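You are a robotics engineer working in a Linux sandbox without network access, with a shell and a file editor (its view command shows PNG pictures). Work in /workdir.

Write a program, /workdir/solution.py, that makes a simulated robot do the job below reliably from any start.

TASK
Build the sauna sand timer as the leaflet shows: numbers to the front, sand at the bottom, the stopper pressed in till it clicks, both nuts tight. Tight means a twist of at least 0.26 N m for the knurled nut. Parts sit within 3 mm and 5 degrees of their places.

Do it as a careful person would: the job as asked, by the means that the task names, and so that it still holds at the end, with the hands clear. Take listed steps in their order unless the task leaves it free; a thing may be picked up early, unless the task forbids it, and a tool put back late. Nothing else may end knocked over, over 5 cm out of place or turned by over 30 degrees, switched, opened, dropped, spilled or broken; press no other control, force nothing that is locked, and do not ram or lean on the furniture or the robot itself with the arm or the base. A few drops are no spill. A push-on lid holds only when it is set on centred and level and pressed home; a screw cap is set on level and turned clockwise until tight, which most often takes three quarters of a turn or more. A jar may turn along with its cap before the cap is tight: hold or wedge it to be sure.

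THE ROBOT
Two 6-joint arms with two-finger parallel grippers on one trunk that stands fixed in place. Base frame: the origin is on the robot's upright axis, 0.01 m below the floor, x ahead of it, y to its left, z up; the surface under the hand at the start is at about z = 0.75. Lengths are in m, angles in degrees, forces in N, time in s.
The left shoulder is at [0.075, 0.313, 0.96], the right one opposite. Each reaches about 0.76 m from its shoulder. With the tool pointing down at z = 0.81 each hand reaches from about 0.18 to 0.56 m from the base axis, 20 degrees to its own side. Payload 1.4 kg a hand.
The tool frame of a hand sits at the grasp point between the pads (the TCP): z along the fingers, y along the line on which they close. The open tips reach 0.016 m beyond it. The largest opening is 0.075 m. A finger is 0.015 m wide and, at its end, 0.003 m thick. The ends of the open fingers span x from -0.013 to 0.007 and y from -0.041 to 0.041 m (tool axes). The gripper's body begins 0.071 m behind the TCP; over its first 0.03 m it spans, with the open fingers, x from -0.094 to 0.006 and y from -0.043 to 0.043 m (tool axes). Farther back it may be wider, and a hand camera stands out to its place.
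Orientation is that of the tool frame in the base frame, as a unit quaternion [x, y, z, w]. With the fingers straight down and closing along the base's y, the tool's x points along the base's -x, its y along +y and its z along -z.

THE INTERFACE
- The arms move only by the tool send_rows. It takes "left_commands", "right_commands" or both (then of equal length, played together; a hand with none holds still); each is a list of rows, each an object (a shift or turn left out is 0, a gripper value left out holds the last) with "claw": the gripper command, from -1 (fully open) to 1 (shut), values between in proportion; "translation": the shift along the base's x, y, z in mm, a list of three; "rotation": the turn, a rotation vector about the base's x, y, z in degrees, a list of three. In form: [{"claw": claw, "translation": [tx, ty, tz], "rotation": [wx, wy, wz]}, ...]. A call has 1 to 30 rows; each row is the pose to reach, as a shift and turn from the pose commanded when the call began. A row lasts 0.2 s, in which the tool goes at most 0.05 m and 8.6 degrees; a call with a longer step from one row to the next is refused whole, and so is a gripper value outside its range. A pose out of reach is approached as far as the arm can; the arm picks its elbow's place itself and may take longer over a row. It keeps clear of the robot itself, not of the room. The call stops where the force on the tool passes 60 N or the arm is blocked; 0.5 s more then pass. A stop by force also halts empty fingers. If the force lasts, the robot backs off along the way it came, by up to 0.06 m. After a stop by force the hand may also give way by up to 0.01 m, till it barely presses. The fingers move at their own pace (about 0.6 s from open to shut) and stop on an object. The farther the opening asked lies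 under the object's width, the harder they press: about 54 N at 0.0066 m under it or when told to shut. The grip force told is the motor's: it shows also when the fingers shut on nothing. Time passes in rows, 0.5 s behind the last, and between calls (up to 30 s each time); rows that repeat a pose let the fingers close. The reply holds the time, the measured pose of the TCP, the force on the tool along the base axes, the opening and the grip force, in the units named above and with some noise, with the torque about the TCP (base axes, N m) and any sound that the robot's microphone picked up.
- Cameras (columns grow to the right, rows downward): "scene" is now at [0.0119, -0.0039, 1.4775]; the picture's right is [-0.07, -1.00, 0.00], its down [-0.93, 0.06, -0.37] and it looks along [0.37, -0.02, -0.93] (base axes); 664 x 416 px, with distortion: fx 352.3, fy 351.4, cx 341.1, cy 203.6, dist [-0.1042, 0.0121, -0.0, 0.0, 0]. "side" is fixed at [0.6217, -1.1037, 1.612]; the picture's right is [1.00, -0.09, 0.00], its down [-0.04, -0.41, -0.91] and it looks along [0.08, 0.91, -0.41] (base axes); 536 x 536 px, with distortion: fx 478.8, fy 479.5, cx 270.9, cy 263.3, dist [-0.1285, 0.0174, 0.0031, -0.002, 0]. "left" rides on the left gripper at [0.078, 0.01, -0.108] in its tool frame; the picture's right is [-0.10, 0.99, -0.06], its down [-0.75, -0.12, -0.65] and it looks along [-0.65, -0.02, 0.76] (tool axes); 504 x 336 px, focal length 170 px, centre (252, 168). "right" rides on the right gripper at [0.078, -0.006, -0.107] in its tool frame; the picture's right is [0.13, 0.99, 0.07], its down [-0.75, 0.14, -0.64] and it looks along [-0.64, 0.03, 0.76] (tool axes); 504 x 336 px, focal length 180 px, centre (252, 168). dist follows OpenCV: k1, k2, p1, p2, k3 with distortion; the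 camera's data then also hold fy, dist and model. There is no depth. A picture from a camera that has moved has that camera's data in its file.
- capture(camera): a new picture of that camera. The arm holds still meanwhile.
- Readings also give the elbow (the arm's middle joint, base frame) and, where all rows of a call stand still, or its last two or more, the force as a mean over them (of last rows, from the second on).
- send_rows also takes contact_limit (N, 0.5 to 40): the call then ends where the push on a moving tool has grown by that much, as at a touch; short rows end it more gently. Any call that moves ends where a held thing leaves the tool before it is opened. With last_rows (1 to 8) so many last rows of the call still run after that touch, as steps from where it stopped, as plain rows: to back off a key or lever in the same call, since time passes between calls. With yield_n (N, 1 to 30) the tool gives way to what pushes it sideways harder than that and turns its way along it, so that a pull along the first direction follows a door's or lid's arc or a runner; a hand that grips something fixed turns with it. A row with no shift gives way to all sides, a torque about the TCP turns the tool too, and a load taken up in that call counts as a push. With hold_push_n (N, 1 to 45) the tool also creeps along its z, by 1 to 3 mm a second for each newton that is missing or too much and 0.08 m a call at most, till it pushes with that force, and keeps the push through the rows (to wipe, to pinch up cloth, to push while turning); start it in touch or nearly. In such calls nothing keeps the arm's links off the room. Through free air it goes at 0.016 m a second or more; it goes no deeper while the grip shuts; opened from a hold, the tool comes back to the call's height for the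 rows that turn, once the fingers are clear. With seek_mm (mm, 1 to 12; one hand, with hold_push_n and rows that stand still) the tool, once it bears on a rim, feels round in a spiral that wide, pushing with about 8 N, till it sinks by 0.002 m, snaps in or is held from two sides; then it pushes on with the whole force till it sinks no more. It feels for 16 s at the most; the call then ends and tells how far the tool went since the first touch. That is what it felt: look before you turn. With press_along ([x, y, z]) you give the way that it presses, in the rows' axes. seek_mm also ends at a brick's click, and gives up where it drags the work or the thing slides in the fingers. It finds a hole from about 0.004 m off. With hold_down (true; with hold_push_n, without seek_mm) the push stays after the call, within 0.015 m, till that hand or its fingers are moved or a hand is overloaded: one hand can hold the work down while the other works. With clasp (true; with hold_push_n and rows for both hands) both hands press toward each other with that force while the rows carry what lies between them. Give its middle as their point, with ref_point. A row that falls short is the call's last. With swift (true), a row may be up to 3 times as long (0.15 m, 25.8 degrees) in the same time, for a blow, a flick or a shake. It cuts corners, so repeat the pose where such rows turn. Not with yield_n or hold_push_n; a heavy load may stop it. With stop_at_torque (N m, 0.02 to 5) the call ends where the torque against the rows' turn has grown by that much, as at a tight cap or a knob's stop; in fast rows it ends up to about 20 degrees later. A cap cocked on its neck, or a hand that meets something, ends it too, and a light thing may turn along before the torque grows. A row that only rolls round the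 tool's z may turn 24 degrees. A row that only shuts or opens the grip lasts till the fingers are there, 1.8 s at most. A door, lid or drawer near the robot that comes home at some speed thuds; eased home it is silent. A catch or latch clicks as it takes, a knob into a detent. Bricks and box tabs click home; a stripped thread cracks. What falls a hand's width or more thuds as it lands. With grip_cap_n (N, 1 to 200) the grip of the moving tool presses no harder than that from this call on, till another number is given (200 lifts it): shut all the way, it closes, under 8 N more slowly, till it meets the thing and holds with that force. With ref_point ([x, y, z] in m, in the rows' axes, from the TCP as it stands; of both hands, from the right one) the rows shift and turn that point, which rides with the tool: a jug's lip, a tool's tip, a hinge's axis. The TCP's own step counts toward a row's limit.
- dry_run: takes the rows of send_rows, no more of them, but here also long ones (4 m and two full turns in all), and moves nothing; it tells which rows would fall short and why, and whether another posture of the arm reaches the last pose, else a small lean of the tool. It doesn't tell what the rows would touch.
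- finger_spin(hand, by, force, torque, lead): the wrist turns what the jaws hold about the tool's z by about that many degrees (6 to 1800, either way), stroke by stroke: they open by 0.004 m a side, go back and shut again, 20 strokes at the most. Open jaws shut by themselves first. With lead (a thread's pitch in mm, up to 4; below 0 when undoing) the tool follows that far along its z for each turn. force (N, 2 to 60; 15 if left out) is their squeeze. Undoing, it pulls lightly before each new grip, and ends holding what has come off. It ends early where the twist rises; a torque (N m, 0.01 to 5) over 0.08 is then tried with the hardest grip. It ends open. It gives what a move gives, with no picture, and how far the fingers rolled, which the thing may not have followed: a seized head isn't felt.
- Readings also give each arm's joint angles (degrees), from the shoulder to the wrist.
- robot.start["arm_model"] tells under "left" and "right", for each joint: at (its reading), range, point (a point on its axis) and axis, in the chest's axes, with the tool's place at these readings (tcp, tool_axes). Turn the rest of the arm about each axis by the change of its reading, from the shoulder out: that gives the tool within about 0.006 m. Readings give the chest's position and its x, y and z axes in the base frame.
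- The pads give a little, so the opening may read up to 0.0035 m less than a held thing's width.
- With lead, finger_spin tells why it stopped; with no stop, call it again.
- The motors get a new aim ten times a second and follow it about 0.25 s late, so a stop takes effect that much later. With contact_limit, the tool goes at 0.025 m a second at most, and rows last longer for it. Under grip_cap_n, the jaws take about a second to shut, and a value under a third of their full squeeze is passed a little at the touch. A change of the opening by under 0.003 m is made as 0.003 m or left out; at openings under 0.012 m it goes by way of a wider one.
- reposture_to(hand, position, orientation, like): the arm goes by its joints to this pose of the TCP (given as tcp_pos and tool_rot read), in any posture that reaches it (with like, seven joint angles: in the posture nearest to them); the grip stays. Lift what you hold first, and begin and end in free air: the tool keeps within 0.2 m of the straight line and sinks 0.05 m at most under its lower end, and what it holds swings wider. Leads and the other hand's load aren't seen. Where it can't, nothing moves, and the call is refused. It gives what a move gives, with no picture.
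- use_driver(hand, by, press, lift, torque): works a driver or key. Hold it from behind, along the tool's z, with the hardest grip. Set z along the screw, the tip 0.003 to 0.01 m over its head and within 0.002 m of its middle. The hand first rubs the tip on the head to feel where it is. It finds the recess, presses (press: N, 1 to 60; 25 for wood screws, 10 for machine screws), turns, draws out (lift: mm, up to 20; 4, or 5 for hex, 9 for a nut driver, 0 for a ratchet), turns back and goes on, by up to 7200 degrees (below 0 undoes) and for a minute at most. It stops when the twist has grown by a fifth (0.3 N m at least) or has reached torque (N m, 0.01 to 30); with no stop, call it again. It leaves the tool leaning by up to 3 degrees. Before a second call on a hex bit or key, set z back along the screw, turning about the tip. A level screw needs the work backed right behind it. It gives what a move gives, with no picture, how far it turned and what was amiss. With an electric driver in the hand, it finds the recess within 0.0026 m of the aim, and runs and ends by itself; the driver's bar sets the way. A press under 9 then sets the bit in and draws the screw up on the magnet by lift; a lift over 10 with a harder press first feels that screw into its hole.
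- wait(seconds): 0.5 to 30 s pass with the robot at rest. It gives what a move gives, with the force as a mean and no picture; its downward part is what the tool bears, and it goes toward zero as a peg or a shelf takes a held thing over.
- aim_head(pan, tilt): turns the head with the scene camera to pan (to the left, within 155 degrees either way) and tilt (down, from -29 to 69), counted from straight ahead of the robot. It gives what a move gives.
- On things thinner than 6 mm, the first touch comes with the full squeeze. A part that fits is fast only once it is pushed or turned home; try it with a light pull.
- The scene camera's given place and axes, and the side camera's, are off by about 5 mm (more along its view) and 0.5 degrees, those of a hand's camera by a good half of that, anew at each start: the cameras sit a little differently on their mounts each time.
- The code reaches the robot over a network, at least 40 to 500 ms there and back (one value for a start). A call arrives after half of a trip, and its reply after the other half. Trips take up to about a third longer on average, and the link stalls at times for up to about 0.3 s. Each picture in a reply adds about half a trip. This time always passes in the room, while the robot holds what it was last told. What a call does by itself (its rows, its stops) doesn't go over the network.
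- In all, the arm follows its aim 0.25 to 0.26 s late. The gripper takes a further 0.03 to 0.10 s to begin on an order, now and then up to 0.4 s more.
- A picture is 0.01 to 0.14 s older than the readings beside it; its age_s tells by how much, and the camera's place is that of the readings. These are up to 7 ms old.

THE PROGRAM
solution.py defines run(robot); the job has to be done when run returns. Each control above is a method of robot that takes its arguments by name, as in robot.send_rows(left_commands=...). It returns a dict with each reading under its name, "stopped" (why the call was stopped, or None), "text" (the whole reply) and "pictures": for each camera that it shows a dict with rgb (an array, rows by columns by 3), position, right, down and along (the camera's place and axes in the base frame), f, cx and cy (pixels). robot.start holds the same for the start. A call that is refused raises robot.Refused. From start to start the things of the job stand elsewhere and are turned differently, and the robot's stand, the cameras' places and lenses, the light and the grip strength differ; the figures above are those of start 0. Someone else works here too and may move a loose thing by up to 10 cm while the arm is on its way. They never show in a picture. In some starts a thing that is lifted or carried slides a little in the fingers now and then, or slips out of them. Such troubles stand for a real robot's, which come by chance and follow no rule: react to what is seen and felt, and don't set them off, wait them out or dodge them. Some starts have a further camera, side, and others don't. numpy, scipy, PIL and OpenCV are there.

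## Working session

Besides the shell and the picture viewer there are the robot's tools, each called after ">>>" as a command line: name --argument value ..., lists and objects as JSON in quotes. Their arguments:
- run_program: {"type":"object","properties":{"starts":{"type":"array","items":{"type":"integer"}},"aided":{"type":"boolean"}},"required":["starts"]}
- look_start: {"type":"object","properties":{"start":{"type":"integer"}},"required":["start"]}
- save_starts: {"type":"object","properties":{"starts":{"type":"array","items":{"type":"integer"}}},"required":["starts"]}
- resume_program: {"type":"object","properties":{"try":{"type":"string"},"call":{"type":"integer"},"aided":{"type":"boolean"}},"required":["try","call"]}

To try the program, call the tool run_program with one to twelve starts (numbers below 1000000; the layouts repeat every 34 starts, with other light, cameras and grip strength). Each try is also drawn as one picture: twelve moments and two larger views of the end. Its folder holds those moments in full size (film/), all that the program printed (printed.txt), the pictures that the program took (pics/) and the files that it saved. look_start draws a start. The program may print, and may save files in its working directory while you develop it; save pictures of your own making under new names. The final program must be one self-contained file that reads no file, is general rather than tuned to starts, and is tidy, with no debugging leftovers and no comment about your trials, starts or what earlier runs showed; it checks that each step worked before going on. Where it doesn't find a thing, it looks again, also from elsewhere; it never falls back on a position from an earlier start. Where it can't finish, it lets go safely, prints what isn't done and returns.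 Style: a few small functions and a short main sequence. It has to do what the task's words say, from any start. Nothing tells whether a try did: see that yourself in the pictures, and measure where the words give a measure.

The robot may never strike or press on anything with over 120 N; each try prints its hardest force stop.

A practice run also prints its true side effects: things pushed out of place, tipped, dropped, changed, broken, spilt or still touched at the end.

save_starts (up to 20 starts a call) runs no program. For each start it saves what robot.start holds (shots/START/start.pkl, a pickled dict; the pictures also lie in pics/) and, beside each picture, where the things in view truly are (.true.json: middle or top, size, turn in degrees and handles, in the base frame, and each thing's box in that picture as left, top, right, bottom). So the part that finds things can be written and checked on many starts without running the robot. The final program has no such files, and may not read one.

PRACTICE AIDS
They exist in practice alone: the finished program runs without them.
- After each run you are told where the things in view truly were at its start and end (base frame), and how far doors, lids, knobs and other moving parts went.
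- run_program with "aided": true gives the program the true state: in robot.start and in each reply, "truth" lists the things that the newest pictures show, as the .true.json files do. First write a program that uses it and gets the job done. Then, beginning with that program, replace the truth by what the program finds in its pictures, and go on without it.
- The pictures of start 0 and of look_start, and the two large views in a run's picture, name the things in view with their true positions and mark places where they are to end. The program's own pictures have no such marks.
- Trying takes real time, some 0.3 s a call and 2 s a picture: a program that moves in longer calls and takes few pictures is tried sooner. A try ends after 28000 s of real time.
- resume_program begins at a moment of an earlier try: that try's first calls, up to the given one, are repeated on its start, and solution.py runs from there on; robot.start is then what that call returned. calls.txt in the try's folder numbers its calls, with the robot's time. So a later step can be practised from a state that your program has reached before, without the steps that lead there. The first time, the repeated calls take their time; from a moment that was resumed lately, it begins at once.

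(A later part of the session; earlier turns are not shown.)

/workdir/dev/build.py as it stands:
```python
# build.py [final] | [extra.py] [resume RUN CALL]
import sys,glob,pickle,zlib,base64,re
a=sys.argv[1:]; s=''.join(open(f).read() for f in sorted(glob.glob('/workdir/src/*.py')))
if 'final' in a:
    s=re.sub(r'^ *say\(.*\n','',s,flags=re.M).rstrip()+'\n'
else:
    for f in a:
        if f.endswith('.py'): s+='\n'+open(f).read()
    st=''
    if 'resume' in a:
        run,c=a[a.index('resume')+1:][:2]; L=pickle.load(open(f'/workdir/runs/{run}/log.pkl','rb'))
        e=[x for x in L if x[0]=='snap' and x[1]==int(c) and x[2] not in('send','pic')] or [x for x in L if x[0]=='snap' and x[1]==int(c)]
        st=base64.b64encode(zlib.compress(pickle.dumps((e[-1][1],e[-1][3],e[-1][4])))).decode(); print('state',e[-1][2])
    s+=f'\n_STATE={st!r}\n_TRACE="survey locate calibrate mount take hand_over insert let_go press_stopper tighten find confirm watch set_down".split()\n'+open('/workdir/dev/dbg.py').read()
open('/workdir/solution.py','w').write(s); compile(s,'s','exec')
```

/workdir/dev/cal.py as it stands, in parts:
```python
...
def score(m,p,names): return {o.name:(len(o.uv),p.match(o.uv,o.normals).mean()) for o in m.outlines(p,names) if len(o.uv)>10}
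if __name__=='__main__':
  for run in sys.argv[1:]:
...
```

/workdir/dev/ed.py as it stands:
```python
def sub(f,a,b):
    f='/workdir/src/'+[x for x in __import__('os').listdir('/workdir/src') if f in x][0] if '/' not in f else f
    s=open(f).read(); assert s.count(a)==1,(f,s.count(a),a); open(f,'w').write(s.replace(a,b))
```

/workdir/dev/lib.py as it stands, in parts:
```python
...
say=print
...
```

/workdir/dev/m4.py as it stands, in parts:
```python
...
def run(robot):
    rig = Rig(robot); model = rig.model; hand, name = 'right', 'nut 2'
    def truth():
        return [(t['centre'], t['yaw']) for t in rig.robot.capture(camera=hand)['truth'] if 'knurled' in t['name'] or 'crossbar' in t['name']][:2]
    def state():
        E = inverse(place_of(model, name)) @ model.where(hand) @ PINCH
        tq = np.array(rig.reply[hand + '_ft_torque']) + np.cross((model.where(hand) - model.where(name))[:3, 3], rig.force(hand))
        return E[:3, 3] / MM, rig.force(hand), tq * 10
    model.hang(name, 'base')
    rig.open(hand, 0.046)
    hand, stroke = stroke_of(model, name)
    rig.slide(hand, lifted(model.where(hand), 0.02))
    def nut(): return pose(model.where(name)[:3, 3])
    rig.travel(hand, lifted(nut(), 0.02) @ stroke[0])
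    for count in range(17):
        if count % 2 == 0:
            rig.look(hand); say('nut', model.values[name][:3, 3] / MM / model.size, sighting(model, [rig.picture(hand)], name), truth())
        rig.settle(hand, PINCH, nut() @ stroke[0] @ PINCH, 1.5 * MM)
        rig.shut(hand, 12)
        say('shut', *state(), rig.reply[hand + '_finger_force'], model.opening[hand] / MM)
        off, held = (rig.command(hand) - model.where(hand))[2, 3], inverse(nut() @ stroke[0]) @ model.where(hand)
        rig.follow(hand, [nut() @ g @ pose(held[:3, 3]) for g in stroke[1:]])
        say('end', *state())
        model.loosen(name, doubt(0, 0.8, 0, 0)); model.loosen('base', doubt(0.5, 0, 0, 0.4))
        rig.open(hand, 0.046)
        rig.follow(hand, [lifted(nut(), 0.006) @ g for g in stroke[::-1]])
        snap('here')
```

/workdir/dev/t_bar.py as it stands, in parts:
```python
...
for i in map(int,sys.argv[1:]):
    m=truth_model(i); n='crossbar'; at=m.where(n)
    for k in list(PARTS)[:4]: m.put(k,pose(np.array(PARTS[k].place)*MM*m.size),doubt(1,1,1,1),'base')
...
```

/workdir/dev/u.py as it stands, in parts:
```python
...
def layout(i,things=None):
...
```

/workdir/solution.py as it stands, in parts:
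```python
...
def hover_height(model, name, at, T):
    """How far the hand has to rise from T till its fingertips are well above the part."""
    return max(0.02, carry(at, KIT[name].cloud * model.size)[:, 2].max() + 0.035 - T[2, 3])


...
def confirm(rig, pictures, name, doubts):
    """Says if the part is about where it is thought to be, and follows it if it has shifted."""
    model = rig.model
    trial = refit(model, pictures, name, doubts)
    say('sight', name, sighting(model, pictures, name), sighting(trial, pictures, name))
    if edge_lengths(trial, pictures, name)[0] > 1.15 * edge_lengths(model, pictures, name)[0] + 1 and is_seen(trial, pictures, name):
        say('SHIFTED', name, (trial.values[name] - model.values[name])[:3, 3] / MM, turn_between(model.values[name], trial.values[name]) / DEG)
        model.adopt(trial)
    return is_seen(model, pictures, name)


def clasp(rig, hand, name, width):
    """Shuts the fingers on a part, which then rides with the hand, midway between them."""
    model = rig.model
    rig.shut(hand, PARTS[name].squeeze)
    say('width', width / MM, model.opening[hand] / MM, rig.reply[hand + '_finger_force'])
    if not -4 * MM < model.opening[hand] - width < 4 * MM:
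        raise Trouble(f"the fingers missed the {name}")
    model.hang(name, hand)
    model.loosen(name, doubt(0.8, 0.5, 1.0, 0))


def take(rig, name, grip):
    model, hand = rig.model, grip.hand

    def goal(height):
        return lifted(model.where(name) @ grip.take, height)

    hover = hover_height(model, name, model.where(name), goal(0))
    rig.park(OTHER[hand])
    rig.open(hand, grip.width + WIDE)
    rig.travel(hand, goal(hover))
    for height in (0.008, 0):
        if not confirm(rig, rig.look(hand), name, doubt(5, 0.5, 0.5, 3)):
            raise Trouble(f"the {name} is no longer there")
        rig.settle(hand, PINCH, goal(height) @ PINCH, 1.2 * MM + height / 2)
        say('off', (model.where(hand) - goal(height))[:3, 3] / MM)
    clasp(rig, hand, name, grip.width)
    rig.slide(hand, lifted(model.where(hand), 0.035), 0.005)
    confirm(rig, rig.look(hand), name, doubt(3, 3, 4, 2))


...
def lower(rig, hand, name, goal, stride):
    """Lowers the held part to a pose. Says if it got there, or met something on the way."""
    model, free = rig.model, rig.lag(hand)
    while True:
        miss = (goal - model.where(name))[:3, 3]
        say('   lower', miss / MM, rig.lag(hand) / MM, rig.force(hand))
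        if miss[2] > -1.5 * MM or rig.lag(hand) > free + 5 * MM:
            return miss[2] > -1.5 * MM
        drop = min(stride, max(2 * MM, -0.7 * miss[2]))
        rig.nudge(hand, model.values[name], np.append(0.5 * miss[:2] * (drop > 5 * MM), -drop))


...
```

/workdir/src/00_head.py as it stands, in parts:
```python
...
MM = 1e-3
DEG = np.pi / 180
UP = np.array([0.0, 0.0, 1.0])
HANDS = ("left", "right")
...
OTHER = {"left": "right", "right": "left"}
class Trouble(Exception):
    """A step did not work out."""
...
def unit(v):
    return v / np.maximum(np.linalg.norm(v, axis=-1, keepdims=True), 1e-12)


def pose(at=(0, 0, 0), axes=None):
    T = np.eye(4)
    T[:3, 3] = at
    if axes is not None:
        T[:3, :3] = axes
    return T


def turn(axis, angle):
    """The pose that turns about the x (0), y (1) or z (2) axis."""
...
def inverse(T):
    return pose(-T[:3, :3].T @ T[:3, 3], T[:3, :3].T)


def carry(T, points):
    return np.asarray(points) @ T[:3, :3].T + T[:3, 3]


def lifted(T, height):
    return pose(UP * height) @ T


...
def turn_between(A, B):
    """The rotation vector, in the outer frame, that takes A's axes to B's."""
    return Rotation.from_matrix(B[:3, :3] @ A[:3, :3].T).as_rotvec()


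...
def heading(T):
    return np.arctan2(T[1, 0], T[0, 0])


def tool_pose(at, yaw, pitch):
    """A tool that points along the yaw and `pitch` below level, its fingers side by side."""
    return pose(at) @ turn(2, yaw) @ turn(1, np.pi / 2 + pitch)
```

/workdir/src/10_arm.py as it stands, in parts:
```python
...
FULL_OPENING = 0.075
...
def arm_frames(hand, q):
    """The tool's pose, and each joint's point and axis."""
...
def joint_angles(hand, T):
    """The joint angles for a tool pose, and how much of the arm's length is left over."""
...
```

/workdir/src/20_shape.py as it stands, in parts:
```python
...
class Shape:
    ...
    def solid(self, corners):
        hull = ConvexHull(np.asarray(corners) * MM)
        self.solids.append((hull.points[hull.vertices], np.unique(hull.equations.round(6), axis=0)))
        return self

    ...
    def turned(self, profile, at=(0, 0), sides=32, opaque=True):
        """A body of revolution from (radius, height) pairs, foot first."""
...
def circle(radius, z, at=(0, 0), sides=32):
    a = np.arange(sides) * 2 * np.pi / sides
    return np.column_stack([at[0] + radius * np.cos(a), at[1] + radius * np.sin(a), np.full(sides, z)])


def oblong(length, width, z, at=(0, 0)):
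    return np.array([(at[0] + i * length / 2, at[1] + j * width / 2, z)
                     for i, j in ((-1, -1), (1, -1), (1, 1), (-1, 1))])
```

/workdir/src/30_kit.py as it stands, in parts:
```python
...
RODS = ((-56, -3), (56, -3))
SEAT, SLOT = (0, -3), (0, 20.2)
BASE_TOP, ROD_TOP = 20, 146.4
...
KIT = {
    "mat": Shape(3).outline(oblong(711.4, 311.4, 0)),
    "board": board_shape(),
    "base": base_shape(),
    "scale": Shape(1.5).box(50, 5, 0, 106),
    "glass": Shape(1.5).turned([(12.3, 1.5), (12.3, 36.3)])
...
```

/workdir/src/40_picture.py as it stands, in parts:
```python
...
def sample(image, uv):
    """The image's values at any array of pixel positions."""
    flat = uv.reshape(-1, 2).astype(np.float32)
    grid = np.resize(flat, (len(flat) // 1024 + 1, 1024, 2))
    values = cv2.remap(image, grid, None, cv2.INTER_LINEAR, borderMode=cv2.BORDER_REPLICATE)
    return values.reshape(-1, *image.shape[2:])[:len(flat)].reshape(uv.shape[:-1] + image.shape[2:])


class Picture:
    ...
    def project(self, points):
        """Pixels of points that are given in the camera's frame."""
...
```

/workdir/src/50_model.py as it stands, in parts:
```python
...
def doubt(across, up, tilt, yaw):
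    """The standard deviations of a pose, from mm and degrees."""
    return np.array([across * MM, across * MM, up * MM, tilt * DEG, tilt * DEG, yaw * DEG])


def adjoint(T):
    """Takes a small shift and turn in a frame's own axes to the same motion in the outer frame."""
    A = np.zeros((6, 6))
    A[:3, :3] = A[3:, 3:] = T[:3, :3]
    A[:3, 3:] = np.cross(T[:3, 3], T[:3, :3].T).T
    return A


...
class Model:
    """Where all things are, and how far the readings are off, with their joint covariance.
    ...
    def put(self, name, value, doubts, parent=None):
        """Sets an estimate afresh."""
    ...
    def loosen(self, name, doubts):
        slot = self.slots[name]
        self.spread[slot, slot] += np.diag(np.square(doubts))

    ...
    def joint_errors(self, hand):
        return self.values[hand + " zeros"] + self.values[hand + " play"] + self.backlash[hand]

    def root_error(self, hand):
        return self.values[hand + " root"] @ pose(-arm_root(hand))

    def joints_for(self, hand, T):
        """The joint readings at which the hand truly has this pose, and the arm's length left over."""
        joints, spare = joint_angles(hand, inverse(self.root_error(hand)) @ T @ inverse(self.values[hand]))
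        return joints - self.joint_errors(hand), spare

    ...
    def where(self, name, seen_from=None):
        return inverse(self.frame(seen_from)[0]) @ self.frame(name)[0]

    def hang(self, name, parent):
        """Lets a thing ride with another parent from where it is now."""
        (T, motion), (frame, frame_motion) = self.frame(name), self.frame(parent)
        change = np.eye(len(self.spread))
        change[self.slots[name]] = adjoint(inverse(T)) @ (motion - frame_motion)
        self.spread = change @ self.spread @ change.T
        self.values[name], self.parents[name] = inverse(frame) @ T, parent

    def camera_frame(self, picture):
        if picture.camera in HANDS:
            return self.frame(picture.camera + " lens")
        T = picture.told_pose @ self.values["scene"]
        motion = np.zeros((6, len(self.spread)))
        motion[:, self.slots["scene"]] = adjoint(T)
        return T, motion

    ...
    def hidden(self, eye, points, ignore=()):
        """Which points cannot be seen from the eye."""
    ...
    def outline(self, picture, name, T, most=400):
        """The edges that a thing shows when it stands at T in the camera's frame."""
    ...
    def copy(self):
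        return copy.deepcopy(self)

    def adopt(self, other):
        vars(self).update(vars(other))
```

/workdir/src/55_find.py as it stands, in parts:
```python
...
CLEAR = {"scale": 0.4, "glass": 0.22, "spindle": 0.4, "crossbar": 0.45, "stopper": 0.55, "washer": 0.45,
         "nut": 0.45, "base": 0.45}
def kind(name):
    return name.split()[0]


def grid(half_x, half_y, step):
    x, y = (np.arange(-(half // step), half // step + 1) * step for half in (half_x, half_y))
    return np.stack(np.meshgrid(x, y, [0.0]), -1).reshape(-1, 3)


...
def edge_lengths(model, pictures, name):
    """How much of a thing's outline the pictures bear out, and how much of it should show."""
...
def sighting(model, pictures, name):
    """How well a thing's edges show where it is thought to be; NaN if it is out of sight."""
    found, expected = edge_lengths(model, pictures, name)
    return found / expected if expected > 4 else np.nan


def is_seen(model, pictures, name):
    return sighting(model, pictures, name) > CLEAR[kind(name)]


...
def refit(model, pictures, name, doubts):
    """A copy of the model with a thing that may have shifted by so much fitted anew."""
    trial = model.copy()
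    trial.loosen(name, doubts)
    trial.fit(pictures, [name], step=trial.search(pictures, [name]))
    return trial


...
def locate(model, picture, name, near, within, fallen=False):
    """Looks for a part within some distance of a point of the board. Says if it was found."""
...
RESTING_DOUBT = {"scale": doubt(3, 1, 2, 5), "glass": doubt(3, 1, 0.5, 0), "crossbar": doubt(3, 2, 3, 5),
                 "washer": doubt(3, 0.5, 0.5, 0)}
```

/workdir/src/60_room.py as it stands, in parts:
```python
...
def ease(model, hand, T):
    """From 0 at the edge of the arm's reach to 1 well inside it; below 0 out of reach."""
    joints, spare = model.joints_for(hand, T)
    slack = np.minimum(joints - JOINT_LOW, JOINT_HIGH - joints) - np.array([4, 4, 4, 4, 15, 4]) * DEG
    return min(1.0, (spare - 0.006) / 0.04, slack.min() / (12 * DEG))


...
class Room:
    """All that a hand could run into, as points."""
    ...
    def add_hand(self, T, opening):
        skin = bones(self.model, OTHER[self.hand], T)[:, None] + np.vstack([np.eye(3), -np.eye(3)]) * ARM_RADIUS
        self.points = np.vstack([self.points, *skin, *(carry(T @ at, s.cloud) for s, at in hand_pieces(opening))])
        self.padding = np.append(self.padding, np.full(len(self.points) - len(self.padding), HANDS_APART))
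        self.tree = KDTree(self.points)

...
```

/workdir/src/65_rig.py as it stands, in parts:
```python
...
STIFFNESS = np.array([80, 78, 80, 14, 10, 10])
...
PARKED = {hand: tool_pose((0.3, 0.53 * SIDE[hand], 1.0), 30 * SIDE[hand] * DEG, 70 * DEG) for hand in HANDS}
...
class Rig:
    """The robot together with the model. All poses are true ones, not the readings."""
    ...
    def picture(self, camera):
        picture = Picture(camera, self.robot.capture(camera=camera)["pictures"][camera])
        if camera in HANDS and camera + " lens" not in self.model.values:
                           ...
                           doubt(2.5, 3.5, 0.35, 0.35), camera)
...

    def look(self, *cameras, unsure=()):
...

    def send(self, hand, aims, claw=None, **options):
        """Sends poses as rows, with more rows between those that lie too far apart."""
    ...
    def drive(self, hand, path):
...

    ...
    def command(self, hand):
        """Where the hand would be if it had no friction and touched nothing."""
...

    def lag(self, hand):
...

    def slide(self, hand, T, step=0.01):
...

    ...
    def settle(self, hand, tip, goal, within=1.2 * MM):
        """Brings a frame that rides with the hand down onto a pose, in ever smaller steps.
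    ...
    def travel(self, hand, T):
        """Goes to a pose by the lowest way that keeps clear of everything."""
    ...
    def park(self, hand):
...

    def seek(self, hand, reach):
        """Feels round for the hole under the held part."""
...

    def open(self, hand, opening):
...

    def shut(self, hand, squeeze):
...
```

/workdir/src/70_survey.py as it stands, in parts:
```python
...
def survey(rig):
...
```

```bash
cd /workdir && cp -r src old/src_v1 && cat > src/75_plan.py <<'EOF'
# ---------------------------------------------------------------- choosing grips and views

# place: the part's foot in the base's frame (mm); rim: the height at which it meets its hole or rod;
# slack: how far above its place it is let go; squeeze: N.
Part = namedtuple("Part", "place rim slack squeeze")
PARTS = {
    "scale": Part((*SLOT, 8), BASE_TOP, 0, 35),
    "glass": Part((*SEAT, 8), BASE_TOP, 0, 20),
    "spindle 1": Part((*RODS[1], 20), ROD_TOP, 1, 25),
    "spindle 2": Part((*RODS[0], 20), ROD_TOP, 1, 25),
    "crossbar": Part((*SEAT, 120), ROD_TOP, 0.5, 40),
    "stopper": Part((*SEAT, 127), 134, 2, 25),
    "washer 1": Part((*RODS[0], 134), ROD_TOP, 4, 20),
    "washer 2": Part((*RODS[1], 134), ROD_TOP, 4, 20),
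    "nut 1": Part((*RODS[0], 138.3), ROD_TOP, 8, 25),
    "nut 2": Part((*RODS[1], 138.3), ROD_TOP, 8, 25),
}

# How a part can be pinched: where (mm ahead, aside and up, as the hand comes), its width there,
# and how the hand may be pitched, and is turned and rolled (degrees). The middle pitch is the best.
Hold = namedtuple("Hold", "point width pitches yaw roll", defaults=(0, 0))
ANY, STEEP, SLANT = range(10, 91, 8), range(42, 91, 6), range(30, 55, 4)
HOLDS = {
    "scale": [Hold((0, 0, 90), 50, ANY, yaw) for yaw in (90, 270)]
             + [Hold((-8, 0, 90), 5, ANY, yaw) for yaw in (0, 180)]
             + [Hold((-7.5, 0, 75), 50, ANY, yaw) for yaw in (90, 270)],
    "glass": [Hold((0, 0, z), 26, ANY) for z in (100, 108, 88)],
    "spindle": [Hold((0, 0, z), 21, ANY) for z in (84, 50)],
    "crossbar": [Hold((x, 0, 11.3), 44, STEEP) for x in (0, -25, 25)]
                + [Hold((-17.8, 2 * side, 8.3), 18, SLANT, 90, 90 * side) for side in (1, -1)],
    "stopper": [Hold((0, 0, 18.5), 34, STEEP)],
    "washer": [Hold((0, 0, z), 24, STEEP) for z in (7, 10)],
    "nut": [Hold((0, 0, 12), 26, STEEP)],
}
PINCH, FINGERTIP = pose((0, 0, 0.008)), pose((0.007, 0, 0.014))

# A hand's pose in the part's frame, and how well it does, from 0 to 1.
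Grip = namedtuple("Grip", "score hand width pose")


def place_of(model, name, height=0.0):
    return model.where("base") @ pose(np.array(PARTS[name].place) * MM * model.size + height * UP)


def rim_height(model, name):
    """How far above its place the part meets its hole or rod."""
    return (PARTS[name].rim - PARTS[name].place[2]) * MM * model.size


def way_in(model, name):
    """Where the part is let go, and where it is held for a first look before it goes in."""
    offset = (0, -0.015, 0.03) if PARTS[name].rim == BASE_TOP else (0, 0, 0.02)
    return [place_of(model, name, PARTS[name].slack * MM),
            place_of(model, name, rim_height(model, name)) @ pose(offset)]


def way_down(at):
    return [at, lifted(at, 0.05)]


def spins_of(name):
    """The turns about its foot that leave a part as good as before."""
    return [turn(2, yaw * DEG) for yaw in range(0, 360, {"scale": 360, "crossbar": 180}.get(name, 15))]


def easiest(room, grips, way, width):
    """The score of the grip that best reaches both ends of a way, and that grip."""
    model, hand, (low, high) = room.model, room.hand, way

    def comfort(grip):
        first = ease(model, hand, low @ grip)
        if first < 0:
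            return first
        lean = abs(model.joints_for(hand, low @ grip)[0][4] - np.pi / 2)
        return min(first, ease(model, hand, high @ grip)) * (1 - 0.1 * lean)

    best = (0.0, None)
    for bound, grip in sorted(((comfort(grip), grip) for grip in grips), key=score_of, reverse=True):
        if bound <= best[0]:
            break
        if room.best_opening(low @ grip, width)[0] > 0.3 * MM:
            gap = min(room.best_opening(lifted(low, height) @ grip, width)[0] for height in (0.007, 0.02))
            best = max(best, (bound * min(1, gap / 0.007), grip), key=score_of)
    return best


def grips_at(model, name, way):
    """For either hand and each hold, the best grip on the part if it stood at the low end of a way."""
    model, grips = model.copy(), []
    model.put(name, way[0], np.zeros(6))
    for room in (Room(model, hand, ignore=HANDS) for hand in HANDS):
        for order, hold in enumerate(HOLDS[kind(name)]):
            point, width = np.array(hold.point) * MM * model.size, hold.width * MM * model.size
            for pitch in hold.pitches:
                T = turn(2, hold.yaw * DEG) @ tool_pose(point, 0, pitch * DEG) @ turn(2, hold.roll * DEG)
                score, T = easiest(room, [spin @ T @ inverse(PINCH) for spin in spins_of(name)], way, width)
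                liking = 1 - 0.03 * order - 0.3 * abs(pitch - np.mean(hold.pitches)) / np.ptp(hold.pitches)
                grips.append(Grip(score * liking, room.hand, width, T))
    return grips


def best_of_both(taking, leaving):
    """The grip that does best both for taking a part and for leaving it."""
    scores = np.minimum([grip.score for grip in taking], [grip.score for grip in leaving])
    return taking[scores.argmax()]._replace(score=scores.max())


def stopovers(model, name):
    """Free spots on the mat for the part: how well it gets on from each, its pose and its grips there."""
    room, spots = Room(model, "left", ignore=(*HANDS, name)), []
    yaws = range(0, 360 // len(spins_of(name)), 30)
    for x, yaw in itertools.product(np.linspace(-0.14, 0.14, 5), yaws):
        poses = (model.where("board") @ pose((x, y, 0)) @ turn(2, yaw * DEG) for y in (-0.09, -0.06))
        free = (at for at in poses if room.tree.query(carry(at, KIT[name].cloud))[0].min() > 0.02)
        spots += [(at, grips_at(model, name, way_down(at))) for at in itertools.islice(free, 1)]
    last = grips_at(model, name, way_in(model, name))
    onward = [(best_of_both(grips, last).score, at, grips) for at, grips in spots]
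    return [(max(score, *(0.3 * min(s, best_of_both(grips, g).score) for s, _, g in onward)), at, grips)
            for score, at, grips in onward]


def choose_grip(model, name):
    """A grip that takes the part to its place, or else to a spot where it can be gripped anew."""
    first = grips_at(model, name, way_down(model.where(name)))
    options = [best_of_both(first, grips_at(model, name, way_in(model, name)))]
    if options[0].score < 0.25:
        for onward, _, grips in stopovers(model, name):
            grip = best_of_both(first, grips)
            options.append(grip._replace(score=0.35 * min(grip.score, onward)))
    grip = max(options, key=score_of)
    say('grip', name, grip.hand, grip.score, options[0].score, grip.width / MM, np.arcsin(-grip.pose[2, 2]) / DEG)
    if grip.score <= 0:
        raise Trouble(f"no hand can take the {name} to its place")
    return grip


def best_spin(model, name, way):
    """How well the held part can be left at the low end of a way, and how it is best turned for that."""
    hand, held = model.parents[name], model.values[name]
    score, grip = easiest(Room(model, hand, ignore=HANDS), [spin @ inverse(held) for spin in spins_of(name)],
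                          [lifted(way[0], 0.002), way[1]], model.opening[hand])
    return score, grip @ held if score else None


def choose_stopover(model, name):
    options = [(0.0, None)]
    for onward, at, _ in stopovers(model, name):
        score, spin = best_spin(model, name, way_down(at))
        if score:
            options.append((min(score, onward) + 0.05 * (score + onward), at @ spin))
    score, at = max(options, key=score_of)
    if not score:
        raise Trouble(f"there is no spot to stand the {name} on")
    return at


def steepest_pose(model, point):
    """The hand whose shut fingers can point down on a point most steeply, and its pose."""
    rooms, spot = [Room(model, hand, ignore=HANDS) for hand in HANDS], pose(point)
    for pitch in range(74, 10, -4):
        poses = [tool_pose((0, 0, 0), yaw * DEG, pitch * DEG) @ inverse(FINGERTIP) for yaw in range(-90, 91, 5)]
        score, T, hand = max(((*easiest(room, poses, [lifted(spot, 0.004), lifted(spot, 0.02)], 0), room.hand)
                              for room in rooms), key=score_of)
        if score > 0.5:
            return hand, spot @ T
    raise Trouble("no hand reaches there")


def view_pose(model, hand, targets, along, works=()):
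    """A pose from which the hand's camera sees the targets along a line, clear of the other hand's work."""
    model, room, worker = model.copy(), Room(model, hand), OTHER[hand]
    for T in works:
        room.add_hand(T, model.opening[worker] + max(PLAYS))
        model.joints[worker] = model.joints_for(worker, T)[0]
    focus, lens, views = np.mean(targets, 0), model.values[hand + " lens"][:3, 3], []
    for yaw, slope, distance, aside, above in itertools.product(
            np.arange(-100, 101, 15) * DEG, (12 * DEG, 32 * DEG), (0.14, 0.17, 0.21, 0.27),
            (-33 * DEG, 0, 33 * DEG), (5 * DEG, 22 * DEG)):
        eye = focus - distance * tool_pose(focus, yaw, slope)[:3, 2]
        T = tool_pose(eye, yaw + aside, slope + 40 * DEG - above) @ pose(-lens)
        views.append((abs(unit(along[:2]) @ (np.cos(yaw), np.sin(yaw))) / distance, eye, T))
    best = (0.0, None)
    for bound, eye, T in sorted(views, key=score_of, reverse=True):
        if bound <= best[0]:
            break
        if ease(model, hand, T) > 0.2 and room.gap(T, model.opening[hand]) > 0.025:
            model.joints[hand] = model.joints_for(hand, T)[0]
            best = max(best, (bound * np.mean(~model.hidden(eye, targets, ignore=KIT)) ** 2, T), key=score_of)
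    return best


def longest_stroke(model, name):
    """The hand that can turn a nut farthest in one go, and its poses from the nut's foot, clockwise."""
    place, strokes = pose(place_of(model, name)[:3, 3]), []
    for hand, pitch in itertools.product(HANDS, range(82, 10, -8)):
        room = Room(model, hand, ignore=(*HANDS, name))
        poses = [tool_pose(UP * 0.0115, yaw * DEG, pitch * DEG) @ inverse(PINCH) for yaw in range(180, -181, -6)]
        for free, run in itertools.groupby(poses, key=lambda T: ease(model, hand, lifted(place, 0.02) @ T) > 0.3
                                           and room.gap(place @ T, NUT_OPENING) > 0.003):
            run = list(run)
            strokes.append((free * (len(run) - 1) * np.sqrt(pitch), hand, run))
    score, hand, stroke = max(strokes, key=score_of)
    if not score:
        raise Trouble(f"no hand can turn {name}")
    return hand, stroke


NUT_OPENING = 0.046


EOF
cat > src/80_steps.py <<'EOF'
# ---------------------------------------------------------------- taking parts

SLIP = np.array([4 * MM, 0.5 * MM, 4 * MM, 3 * DEG, 8 * DEG, 2 * DEG])
NUDGED = doubt(0.5, 0, 0, 0.4)


def confirm(rig, pictures, name, doubts):
    """Says if the part is about where it is thought to be, and follows it if it has shifted."""
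    model = rig.model
    trial = refit(model, pictures, name, doubts)
    before, after = (edge_lengths(m, pictures, name)[0] for m in (model, trial))
    say('sight', name, sighting(model, pictures, name), sighting(trial, pictures, name), before, after)
    if after > 1.15 * before + 1 and is_seen(trial, pictures, name):
        say('SHIFTED', name, (trial.values[name] - model.values[name])[:3, 3] / MM, turn_between(model.values[name], trial.values[name]) / DEG)
        model.adopt(trial)
    return is_seen(model, pictures, name)


def on_mat(model, name):
    """The point of the board under a part."""
    return model.where(name, "board")[:3, 3] * (1, 1, 0)


def take_stock(rig):
    """Looks over the mat with the hands out of the way, and follows loose parts that were moved."""
    model = rig.model
    for hand in HANDS:
        rig.park(hand)
    pictures = rig.look("scene")
    for name in PARTS:
        if model.parents[name] == "board" and sighting(model, pictures, name) < 0.6 * CLEAR[kind(name)]:
            say('missing', name, sighting(model, pictures, name))
            locate(model, pictures[0], name, on_mat(model, name), 0.12)


def search_for(rig, name):
    """Looks for a part with the hands' cameras: where it was last, and then all over the mat."""
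    model = rig.model
    for near in (on_mat(model, name), *grid(0.25, 0, 0.25)):
        hand, T = steepest_pose(model, carry(model.where("board"), near * (1, 0.5, 0) + (0, -0.05, 0.19)))
        rig.park(OTHER[hand])
        rig.travel(hand, T)
        pictures = rig.look(hand, unsure=[name])
        if confirm(rig, pictures, name, doubt(5, 0.5, 0.5, 3)) or any(
                locate(model, pictures[0], name, near, 0.18, fallen) for fallen in (False, True)):
            return
    raise Trouble(f"the {name} is nowhere to be seen")


def print_on_scale(model, picture):
    """Which face of the scale the picture shows (1 for the front), and how clearly it bears print."""
    T = inverse(model.camera_frame(picture)[0]) @ model.where("scale")
    side = -np.sign(inverse(T)[1, 3])
    face = (grid(21, 28, 1)[:, [0, 2, 1]] + (0, -2.5 * side, 52)).reshape(57, 43, 3) * MM * model.size
    shade = sample(picture.tint[..., 2], picture.project(carry(T, face)))
    return side, np.percentile(cv2.morphologyEx(shade, cv2.MORPH_BLACKHAT, np.ones((11, 1))), 90)


def read_scale(rig):
    """Looks at a face of the scale from close by, to tell its front from its back."""
    model, at = rig.model, rig.model.where("scale")
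    targets, along = carry(at, KIT["scale"].corners), at[:3, 1] + (0.01, 0, 0)
    score, T, hand = max(((*view_pose(model, hand, targets, along), hand) for hand in HANDS), key=score_of)
    if not score:
        raise Trouble("the scale's face can't be seen")
    rig.park(OTHER[hand])
    rig.travel(hand, T)
    pictures = rig.look(hand)
    if not confirm(rig, pictures, "scale", doubt(5, 0.5, 2, 8)):
        raise Missing("the scale is no longer there")
    side, marks = print_on_scale(model, pictures[0])
    say('marks', side, marks)
    if (marks > 0.12) != (side > 0):
        model.turn_round("scale")


def look_in_hand(rig, name, cameras, unrest=0.06):
    """Sees how the held part lies in the fingers now."""
    model = rig.model
    model.unsettle(name, SLIP * unrest)
    pictures = rig.look(*cameras)
    if model.opening[model.parents[name]] < EMPTY:
        raise Missing(f"the {name} has slipped out")
    return confirm(rig, pictures, name, SLIP)


def clearing_height(model, name, T):
    """How far the hand has to rise from T till its fingertips are well above the part."""
    return max(0.02, carry(model.where(name), KIT[name].cloud * model.size)[:, 2].max() + 0.035 - T[2, 3])


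def take(rig, name):
    model, grip = rig.model, choose_grip(rig.model, name)
    hand = grip.hand

    def goal(height):
        return lifted(model.where(name) @ grip.pose, height)

    def open_for(height):
        rig.open(hand, Room(model, hand).best_opening(goal(height), grip.width)[1])

    rig.park(OTHER[hand])
    open_for(0.008)
    rig.travel(hand, goal(clearing_height(model, name, goal(0))))
    for height in (0.008, 0):
        if not confirm(rig, rig.look(hand), name, doubt(5, 0.5, 0.5, 3)):
            raise Missing(f"the {name} is no longer there")
        open_for(height)
        rig.settle(hand, PINCH, goal(height) @ PINCH, 1.2 * MM + height / 4)
        say('off', (model.where(hand) - goal(height))[:3, 3] / MM, model.opening[hand] / MM)
    rig.shut(hand, PARTS[name].squeeze)
    say('width', grip.width / MM, model.opening[hand] / MM, rig.reply[hand + '_finger_force'])
    if model.opening[hand] < EMPTY or abs(model.opening[hand] + 1 * MM - grip.width) > 4 * MM:
        raise Missing(f"the fingers missed the {name}")
    model.hang(name, hand)
    model.unsettle(name, doubt(1, 0, 0, 0))
    rig.slide(hand, lifted(model.where(hand), 0.04), 0.005)
    look_in_hand(rig, name, [hand], 0.2)


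# ---------------------------------------------------------------- putting parts down

def watch(rig, name, poses):
    """Brings the free hand's camera beside the held part's poses, if it can. Gives the cameras to look with."""
    model, hand = rig.model, rig.model.parents[name]
    works = [at @ inverse(model.values[name]) for at in poses]
    targets = carry(poses[-1], np.vstack([circle(12, z, sides=6) for z in (-8, 2, 8)]) * MM)
    along = np.cross(UP, (poses[-1] - works[-1] @ model.values[hand + " lens"])[:3, 3])
    score, T = view_pose(model, OTHER[hand], targets, along, works)
    say('view', score)
    if score:
        with contextlib.suppress(Trouble):
            rig.travel(OTHER[hand], T)
            return [hand, OTHER[hand]]
    rig.park(OTHER[hand])
    return [hand]


def hover(rig, name, cameras, level, heights):
    """Brings the held part down over a pose, looking as it goes. `level` gives that pose at a height."""
    model, hand = rig.model, rig.model.parents[name]
    look_in_hand(rig, name, cameras, 0.15)
    rig.settle(hand, model.values[name], level(0.01), 1.5 * MM)
    for height in heights:
        look_in_hand(rig, name, cameras)
        say('held', model.values[name][:3, 3] / MM, (inverse(level(0)) @ model.where(name))[:3, 3] / MM, turn_between(level(0), model.where(name)) / DEG)
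        if rig.settle(hand, model.values[name], level(height), 0.6 * MM) and height == heights[-1]:
            break


def lower(rig, name, goal, stride):
    """Lowers the held part to a pose. Says if it got there, or met something on the way."""
    model, hand, held_back = rig.model, rig.model.parents[name], 0
    while held_back < 5 * MM:
        miss = (goal - model.where(name))[:3, 3]
        say('   lower', miss / MM, rig.lag(hand) / MM, rig.force(hand))
        if miss[2] > -1.2 * MM:
            return True
        drop = min(stride, max(2 * MM, -0.6 * miss[2]))
        rig.nudge(hand, model.values[name], np.append(0.5 * miss[:2] * (drop > 5 * MM), -drop))
        sunk = (goal - model.where(name))[2, 3] - miss[2]
        held_back = 0 if sunk > 0.6 * drop else held_back + drop - sunk
    say('STUCK', (inverse(model.where('base'))[:3, :3] @ (model.where(name) - goal)[:3, 3]) / MM, rig.force(hand))
    return False


def work_in(rig, name, goal, stride):
    """Lowers the held part, and feels round for the way in if it meets a rim. Says if it got to the pose."""
    if not lower(rig, name, goal, stride) and (rig.model.where(name) - goal)[2, 3] > 2 * MM:
        rig.seek(rig.model.parents[name], 2.5 * MM)
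        say('SOUGHT', (rig.model.where(name) - goal)[:3, 3] / MM)
    return (rig.model.where(name) - goal)[2, 3] < 2 * MM


def start_thread(rig, name):
    """Sets the held nut on its rod and turns it a little. Says if it then holds against a light pull."""
    model, hand = rig.model, rig.model.parents[name]
    lower(rig, name, place_of(model, name), 2 * MM)
    turns = (rig.turned(hand, model.where(name), angle * DEG) for angle in range(4, 61, 4))
    rig.follow(hand, [rig.command(hand), *itertools.takewhile(lambda T: ease(model, hand, T) > 0, turns)])
    height = model.where(name)[2, 3]
    for rise in (0.012, 0.004, 0.004, 0.004):
        rig.nudge(hand, PINCH, rise * UP)
        say('pull', (model.where(name)[2, 3] - height) / MM, rig.force(hand))
        if rig.force(hand)[2] < -4:
            break
    return model.where(name)[2, 3] < height + 0.005


def let_go(rig, name, parent):
    model, hand = rig.model, rig.model.parents[name]
    model.hang(name, parent)
    room, width = Room(model, hand), model.opening[hand]
    rig.open(hand, room.best_opening(model.where(hand), width)[1])
    rig.slide(hand, lifted(model.where(hand), 0.01 + clearing_height(model, name, model.where(hand))), 0.006)


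def set_down(rig, name):
    """Stands the held part on the mat, where it can be gripped in another way."""
    model, hand, at = rig.model, rig.model.parents[name], choose_stopover(rig.model, name)
    spot = inverse(model.where("board")) @ at
    say('spot', spot[:3, 3] / MM, heading(spot) / DEG)
    rig.park(OTHER[hand])
    rig.travel(hand, lifted(at, 0.03) @ inverse(model.values[name]))
    cameras = watch(rig, name, [at])
    hover(rig, name, cameras, lambda height: lifted(model.where("board") @ spot, height), (0.004, 0.0005, 0.0005))
    let_go(rig, name, "board")
    model.put(name, pose(on_mat(model, name)) @ turn(2, heading(model.values[name])), doubt(1, 0.1, 0.1, 1), "board")
    if not confirm(rig, rig.look(*cameras), name, doubt(4, 0.2, 0.2, 4)):
        raise Missing(f"the {name} did not stay standing")


def insert(rig, name, spin):
    model, hand, rim = rig.model, rig.model.parents[name], rim_height(rig.model, name)

    def level(height):
        return place_of(model, name, rim + height) @ spin

    def enters():
        if kind(name) == "nut":
            return start_thread(rig, name)
        return (lower if PARTS[name].rim == ROD_TOP else work_in)(rig, name, level(-0.0045), 3 * MM)

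    rig.park(OTHER[hand])
    rig.travel(hand, way_in(model, name)[1] @ spin @ inverse(model.values[name]))
    for _ in range(6):
        cameras = watch(rig, name, [level(-rim), level(0)]) if _ == 0 else cameras
        hover(rig, name, cameras, level, (0.005, 0.003, 0.003, 0.003))
        if kind(name) == "nut":
            rig.park(OTHER[hand])
            cameras = [hand]
        if enters():
            break
        rig.slide(hand, level(0.025) @ inverse(model.values[name]), 0.005)
        model.loosen("base", NUDGED)
    else:
        raise Trouble(f"the {name} doesn't go in")
    if kind(name) == "nut":
        rig.nudge(hand, PINCH, rig.lag(hand) * UP)
    else:
        look_in_hand(rig, name, cameras)
        if not work_in(rig, name, level(PARTS[name].slack * MM - rim), 25 * MM):
            raise Trouble(f"the {name} doesn't go all the way in")
    let_go(rig, name, "base")
    height = rim if kind(name) == "nut" else 0
    model.put(name, inverse(model.where("base")) @ level(height - rim), doubt(0.5, 1.5, 0.7, 0.3), "base")
    model.loosen("base", NUDGED)
    seen = confirm(rig, rig.look(*cameras), name, doubt(1, 5, 2, 1))
    say('placed', seen, model.values[name][:3, 3] / MM / model.size, model.values[name][:2, 2] / DEG, 'base', model.values['base'][:3, 3] / MM)


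def back_off(rig):
    """Brings both hands up out of the work, and opens those that hold no part."""
    model = rig.model
    for hand in set(HANDS) - rig.parked:
        load = rig.load(hand)
        if load and model.opening[hand] < EMPTY:
            model.hang(load[0], "board")
        with contextlib.suppress(Trouble):
            if not rig.load(hand):
                rig.open(hand, model.opening[hand] + min(PLAYS))
            rig.slide(hand, lifted(model.where(hand), 0.04), 0.005)


def mount(rig, name):
    """Puts a part in its place, by way of the mat if one grip won't do, and tries again after a mishap."""
    model, missing = rig.model, False
    for _ in range(10):
        try:
            if model.parents[name] not in HANDS:
                take_stock(rig)
                if missing:
                    search_for(rig, name)
                if name == "scale":
                    read_scale(rig)
                take(rig, name)
            missing = False
            score, spin = best_spin(model, name, way_in(model, name))
            say('spin', score)
            if score > 0.05:
                return insert(rig, name, spin)
            set_down(rig, name)
        except Trouble as trouble:
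            print(f"Trying again: {trouble}.")
            back_off(rig)
            missing = True
    raise Trouble(f"the {name} could not be put in")


EOF
cat > src/85_finish.py <<'EOF'
# ---------------------------------------------------------------- pressing and screwing

TIGHT = 0.5


def press_stopper(rig):
    """Presses straight down on the stopper, harder and harder, till it clicks."""
    model = rig.model

    def top():
        return carry(model.where("stopper"), UP * 0.023 * model.size)

    hand, T = steepest_pose(model, top())
    rig.park(OTHER[hand])
    rig.shut(hand, 20)
    rig.travel(hand, lifted(T, 0.02))
    rig.look(hand)
    rig.settle(hand, FINGERTIP, pose(top() + 0.002 * UP, T[:3, :3]))
    joints, leaning = joint_angles(hand, rig.aim[hand])[0], rig.leaning(hand, top())
    say(hand, model.joints[hand] / DEG, leaning / DEG * 10)
    for force in range(3, 55, 3):
        rig.drive(hand, [joints + leaning * f for f in (force - 2, force - 1, force, force)])
        say(' press', force, rig.force(hand), ((model.where(hand) @ FINGERTIP)[:3, 3] - top()) / MM)
        clicked = "snap" in rig.reply["text"] or "click" in rig.reply["text"]
        if clicked:
            break
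    say('pressed', force, clicked)
    rig.drive(hand, [joints + leaning * f for f in (force + 2, force + 3, *range(force + 3, -1, -3))])
    rig.slide(hand, lifted(T, 0.025), 0.005)
    model.loosen("stopper", doubt(0.3, 1.5, 0.5, 0))
    model.loosen("base", NUDGED)
    if not clicked:
        raise Trouble("the stopper did not click")


def wind_up(rig, hand, name, friction):
    """Turns the gripped nut on in small steps. Says if the twist got high enough."""
    rig.shut(hand, 200)
    for _ in range(16):
        T = rig.turned(hand, rig.model.where(name), 3 * DEG)
        if ease(rig.model, hand, T) < 0:
            break
        rig.follow(hand, [T] * 4)
        say(' wind', rig.twist(hand, name), friction, rig.force(hand))
        if rig.twist(hand, name) - friction > TIGHT:
            return True
    return False


def tighten(rig, name):
    """Runs a nut down its rod stroke by stroke, and turns it tight."""
    model, (hand, stroke) = rig.model, longest_stroke(rig.model, name)
    frictions = [0.06]
    say('stroke', hand, len(stroke) * 6, np.arcsin(-stroke[0][2, 2]) / DEG)

    def foot(height=0.0):
        return pose(model.where(name)[:3, 3] + height * UP)

    rig.park(OTHER[hand])
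    rig.open(hand, NUT_OPENING)
    rig.travel(hand, foot(0.025) @ stroke[0])
    for count in range(12 * 60 // len(stroke)):
        if count % 2 == 0:
            seen = confirm(rig, rig.look(hand), name, doubt(0.5, 2, 0.5, 0))
            say(' nut', seen, model.values[name][:3, 3] / MM / model.size)
        rig.settle(hand, PINCH, foot() @ stroke[0] @ PINCH, 1.5 * MM)
        rig.shut(hand, 35)
        offset, tight = pose((inverse(foot() @ stroke[0]) @ model.where(hand))[:3, 3] * (1, 0, 1)), False
        try:
            rig.follow(hand, [foot() @ T @ offset for T in stroke], stop_at_torque=0.2)
            frictions.append(rig.twist(hand, name))
            say(' turned', frictions[-1], rig.force(hand), (model.where(hand) - foot() @ stroke[-1] @ offset)[:3, 3] / MM)
        except Trouble:
            tight = wind_up(rig, hand, name, np.median(frictions))
            say('wound', count, tight, rig.twist(hand, name), np.median(frictions), model.values[name][2, 3] / MM / model.size)
            rig.follow(hand, [model.where(hand)])
        rig.open(hand, NUT_OPENING)
        if tight:
            rig.slide(hand, lifted(model.where(hand), 0.035), 0.006)
            return
        reached = np.argmin([np.linalg.norm(turn_between(T, model.where(hand))) for T in stroke])
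        rig.follow(hand, [foot(0.007) @ T for T in stroke[reached::-1]])
        model.loosen(name, doubt(0, 0.7, 0, 0))
        model.loosen("base", NUDGED)
    raise Trouble(f"{name} did not get tight")


EOF
cat > dev/m1.py <<'EOF'
def run(robot):
    rig = Rig(robot)
    if 'board' not in rig.model.values: survey(rig)
    if not hasattr(rig, 'done'): rig.done = set()
    for name in PARTS:
        if name in rig.done: continue
        if rig.model.parents[name] != 'base': mount(rig, name)
        if name == 'stopper': press_stopper(rig)
        if kind(name) == 'nut': tighten(rig, name)
        rig.done.add(name)
    for hand in HANDS: rig.park(hand)
    rig.look('scene')
EOF
cd dev && python - <<'EOF'
from ed import sub
sub('head','import copy\n','import contextlib\nimport copy\n')
sub('head','from functools import cached_property\n','from functools import cached_property\nfrom operator import itemgetter\n')
sub('head','''    """A step did not work out."""
''','''    """A step did not work out."""


Missing = Trouble
''')
sub('head','OTHER = {"left": "right", "right": "left"}\n','OTHER = {"left": "right", "right": "left"}\nscore_of = itemgetter(0)\n')
sub('kit','''    for x, _ in RODS:
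        crossbar.outline(circle(4.6, 14, (x, 0)))
''','''    crossbar.solids.clear()
    for side in (1, -1):
        crossbar.outline(circle(4.6, 14, (side * 56, 0)))
        for length, width, at in ((62, 44, (side * 44, 0)), (28, 8, (0, side * 18))):
            crossbar.solid(np.vstack([oblong(length, width, z, at) for z in (0, 14)]))
''')
sub('model','''    def read(self, hand''','''    def unsettle(self, name, doubts):
        """Allows for a part having shifted along its parent's axes; if it is held, about the fingers' ends."""
        T = self.values[name]
        change = adjoint(inverse(T) @ (PINCH if self.parents[name] in HANDS else pose(T[:3, 3]))) * doubts
        self.spread[self.slots[name], self.slots[name]] += change @ change.T

    def turn_round(self, name):
        """Swaps a thing's front and back."""
        signs = np.ones(len(self.spread))
        signs[self.slots[name]] = (-1, -1, 1, -1, -1, 1)
        self.values[name], self.spread = self.values[name] @ turn(2, np.pi), self.spread * np.outer(signs, signs)

    def read(self, hand''')
sub('find','    trial.loosen(name, doubts)\n','    trial.unsettle(name, doubts)\n')
sub('find','''        trial.put(name, T, RESTING_DOUBT.get(kind(name), doubt(3, 0.1, 0.1, 0)), "board")
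''','''        trial.put(name, T, np.zeros(6), "board")
        trial.unsettle(name, doubt(3, 1, 1, 5) if fallen else RESTING_DOUBT.get(kind(name), doubt(3, 0.1, 0.1, 0)))
''')
sub('room','HANDS_APART = 0.03\n','HANDS_APART = 0.03\nPLAYS = (0.016, 0.008, 0.024)\n')
sub('room','''        return gap

''','''        return gap

    def best_opening(self, T, width):
        """The most room that fingers can have which are open round some width, and their opening for it."""
        best = (-1.0, width)
        for opening in np.minimum(np.add(PLAYS, width), FULL_OPENING):
            best = max(best, (self.gap(T, opening), opening))
            if not -0.01 < best[0] < 0.007:
                break
        return best

''')
sub('rig','SAG = 0.006\n','SAG = 0.006\nEMPTY = 0.0015\n')
sub('rig','''    def load(self, hand):''','''    def twist(self, hand, name):
        """The torque with which a part resists being turned clockwise."""
        lever = (self.model.where(hand) - self.model.where(name))[:3, 3]
        return self.reply[hand + "_ft_torque"][2] + np.cross(lever, self.force(hand))[2]

    def leaning(self, hand, point):
        """How far each joint has to be told to go on for the hand to press straight down on a point with 1 N."""
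        joints = self.model.joints[hand] + self.model.joint_errors(hand)
        (_, points, axes), root = arm_frames(hand, joints), self.model.root_error(hand)
        return -np.cross(axes @ root[:3, :3].T, point - carry(root, points))[:, 2] / STIFFNESS

    def load(self, hand):''')
sub('rig','''    def drive(self, hand, path):
        self.parked.discard(hand)
        self.send(hand, [arm_frames(hand, joints)[0] for joints in path])

    def follow(self, hand, poses):''','''    def drive(self, hand, path, **options):
        self.parked.discard(hand)
        self.send(hand, [arm_frames(hand, joints)[0] for joints in path], **options)

    def follow(self, hand, poses, **options):''')
sub('rig','        self.drive(hand, path)\n','        self.drive(hand, path, **options)\n')
sub('rig','''    def nudge(self''','''    def turned(self, hand, at, angle):
        """The command that turns the hand clockwise about the upright through a pose."""
        centre = pose(at[:3, 3] + (self.command(hand) - self.model.where(hand))[:3, 3])
        return centre @ turn(2, -angle) @ inverse(centre) @ self.command(hand)

    def nudge(self''')
sub('rig','''        self.send(hand, [self.aim[hand]], claw=max(-1.0, 1 - 2 * opening / FULL_OPENING))
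''','''        if abs(opening - self.model.opening[hand]) > 3 * MM:
            self.send(hand, [self.aim[hand]], claw=max(-1.0, 1 - 2 * opening / FULL_OPENING))
''')
sub('survey','''        locate(rig.model, picture, name, np.array(home) * MM * rig.model.size, within * MM)
''','''        near = np.array(home) * MM * rig.model.size
        if not locate(rig.model, picture, name, near, within * MM):
            rig.model.put(name, pose(near), doubt(2, 0.5, 0.5, 2), "board")
''')
EOF
cat > t_plan.py <<'EOF'
from lib import *
import lib
def truth_model(i):
    TT,k=layout(i); m=Model(); m.values['size'][0]=k
    for h in HANDS: m.read(h,PARKED[h],.075); m.put(h+' lens',pose((.078,0,-.108),np.array([[0,1,0],[-.76,0,-.65],[-.65,0,.76]]).T),doubt(1,1,1,1),h)
    m.put('board',TT['board'],doubt(1,1,1,1))
    for a in('spindle','washer','nut'):
        if (inverse(TT['board'])@TT[a+' 1'])[0,3]**2>(inverse(TT['board'])@TT[a+' 2'])[0,3]**2: TT[a+' 1'],TT[a+' 2']=TT[a+' 2'],TT[a+' 1']
    TT['crossbar'][2,3]=TT['board'][2,3]+.008*k
    for n in list(KIT)[2:]: m.put(n,inverse(TT['board'])@TT[n],doubt(1,1,1,1),'board')
    return m
def pit(T): return round(np.degrees(np.arcsin(-T[2,2])))
if __name__=='__main__':
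  lib.say=lambda *a:0
  for i in map(int,sys.argv[1:]):
    m=truth_model(i); t0=time.time(); out=[]
    for n in PARTS:
        s=n[:2]+':'
        try:
            for leg in range(4):
                g=choose_grip(m,n); s+=f'{g.hand[0]}{g.score*100:.0f}/{pit(g.pose)}'+('w' if n=='crossbar' and g.width<.03 else 'f' if g.width<.006 else '')
                m.put(n,inverse(g.pose),np.zeros(6),g.hand); m.opening[g.hand]=g.width
                if best_spin(m,n,way_in(m,n))[0]>.05: break
                at=inverse(m.where('board'))@choose_stopover(m,n); m.put(n,at,np.zeros(6),'board'); s+=f'>{at[0,3]*1000:.0f},{heading(at)/DEG:.0f}>'
        except Trouble as e: s+='FAIL'
        m.put(n,pose(np.array(PARTS[n].place)*MM*m.size),doubt(1,1,1,1),'base')
        if n=='stopper': h,T=steepest_pose(m,carry(m.where(n),UP*.023*m.size)); s+=f'[{h[0]}{pit(T)}]'
        if 'nut' in n: h,S=longest_stroke(m,n); s+=f'[{h[0]}{pit(S[0])},{len(S)*6}]'
        out.append(s)
    print(f'{i:2d}',' '.join(out),f'{time.time()-t0:.0f}s',flush=True)
EOF
sed -i 's/_TRACE="[^"]*"/_TRACE="survey mount take insert press_stopper tighten search_for read_scale confirm set_down locate"/' build.py
export OMP_NUM_THREADS=1 OPENBLAS_NUM_THREADS=1; timeout 500 python t_plan.py 0 1 2 3 > /tmp/1 & timeout 500 python t_plan.py 4 6 7 30 > /tmp/2; wait; cat /tmp/1 /tmp/2
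```

```text
 0 sc:l39/66f gl:l96/50 sp:l99/50 sp:l99/50 cr:r33/50w st:l100/66[l74] wa:l88/48 wa:r92/54 nu:l92/54[l74,168] nu:r92/54[l50,144] 8s
 1 sc:l29/58>-140,60>r84/18 gl:l90/42 sp:r99/50 sp:l96/42 cr:r48/54w st:r92/54[r58] wa:r88/48 wa:r96/60 nu:r88/48[l42,114] nu:r96/60[r50,126] 35s
 2 sc:l88/82 gl:l97/50 sp:l100/50 sp:l100/50 cr:l80/48 st:l99/66[l74] wa:l100/66 wa:l96/60 nu:l99/66[l82,228] nu:l100/66[l82,222] 8s
 3 sc:l26/50>70,90>r74/18 gl:l98/50 sp:l99/50 sp:l100/50 cr:l32/48 st:l92/60[l66] wa:l86/48 wa:r88/48 nu:l92/60[l58,150] nu:l92/54[l42,138] 34s
 4 sc:l26/66>-70,90>r76/18 gl:l96/50 sp:r96/42 sp:l99/50 cr:r42/54w st:r89/48[l58] wa:r84/42 wa:r89/54 nu:l64/48[l50,132] nu:r92/54[r42,114] 35s
 6 sc:l27/58>-70,60>r78/18 gl:l90/42 sp:r97/50 sp:l96/42 cr:r48/54w st:r88/48[r54] wa:r88/48 wa:r89/54 nu:r88/48[l42,114] nu:r92/54[r42,120] 32s
 7 sc:l29/58>-140,60>r83/18 gl:l91/42 sp:r96/50 sp:l96/42 cr:r1/54w st:r88/48[r54] wa:r82/48 wa:r91/54 nu:r85/42[l42,114] nu:r92/54[r42,126] 31s
30 sc:l84/66f gl:l95/50 sp:l100/50 sp:l99/50 cr:r28/48>-70,-0>l97/66 st:l99/66[l74] wa:l88/48 wa:r88/54 nu:l96/60[l82,222] nu:r88/48[l66,150] 12s
```

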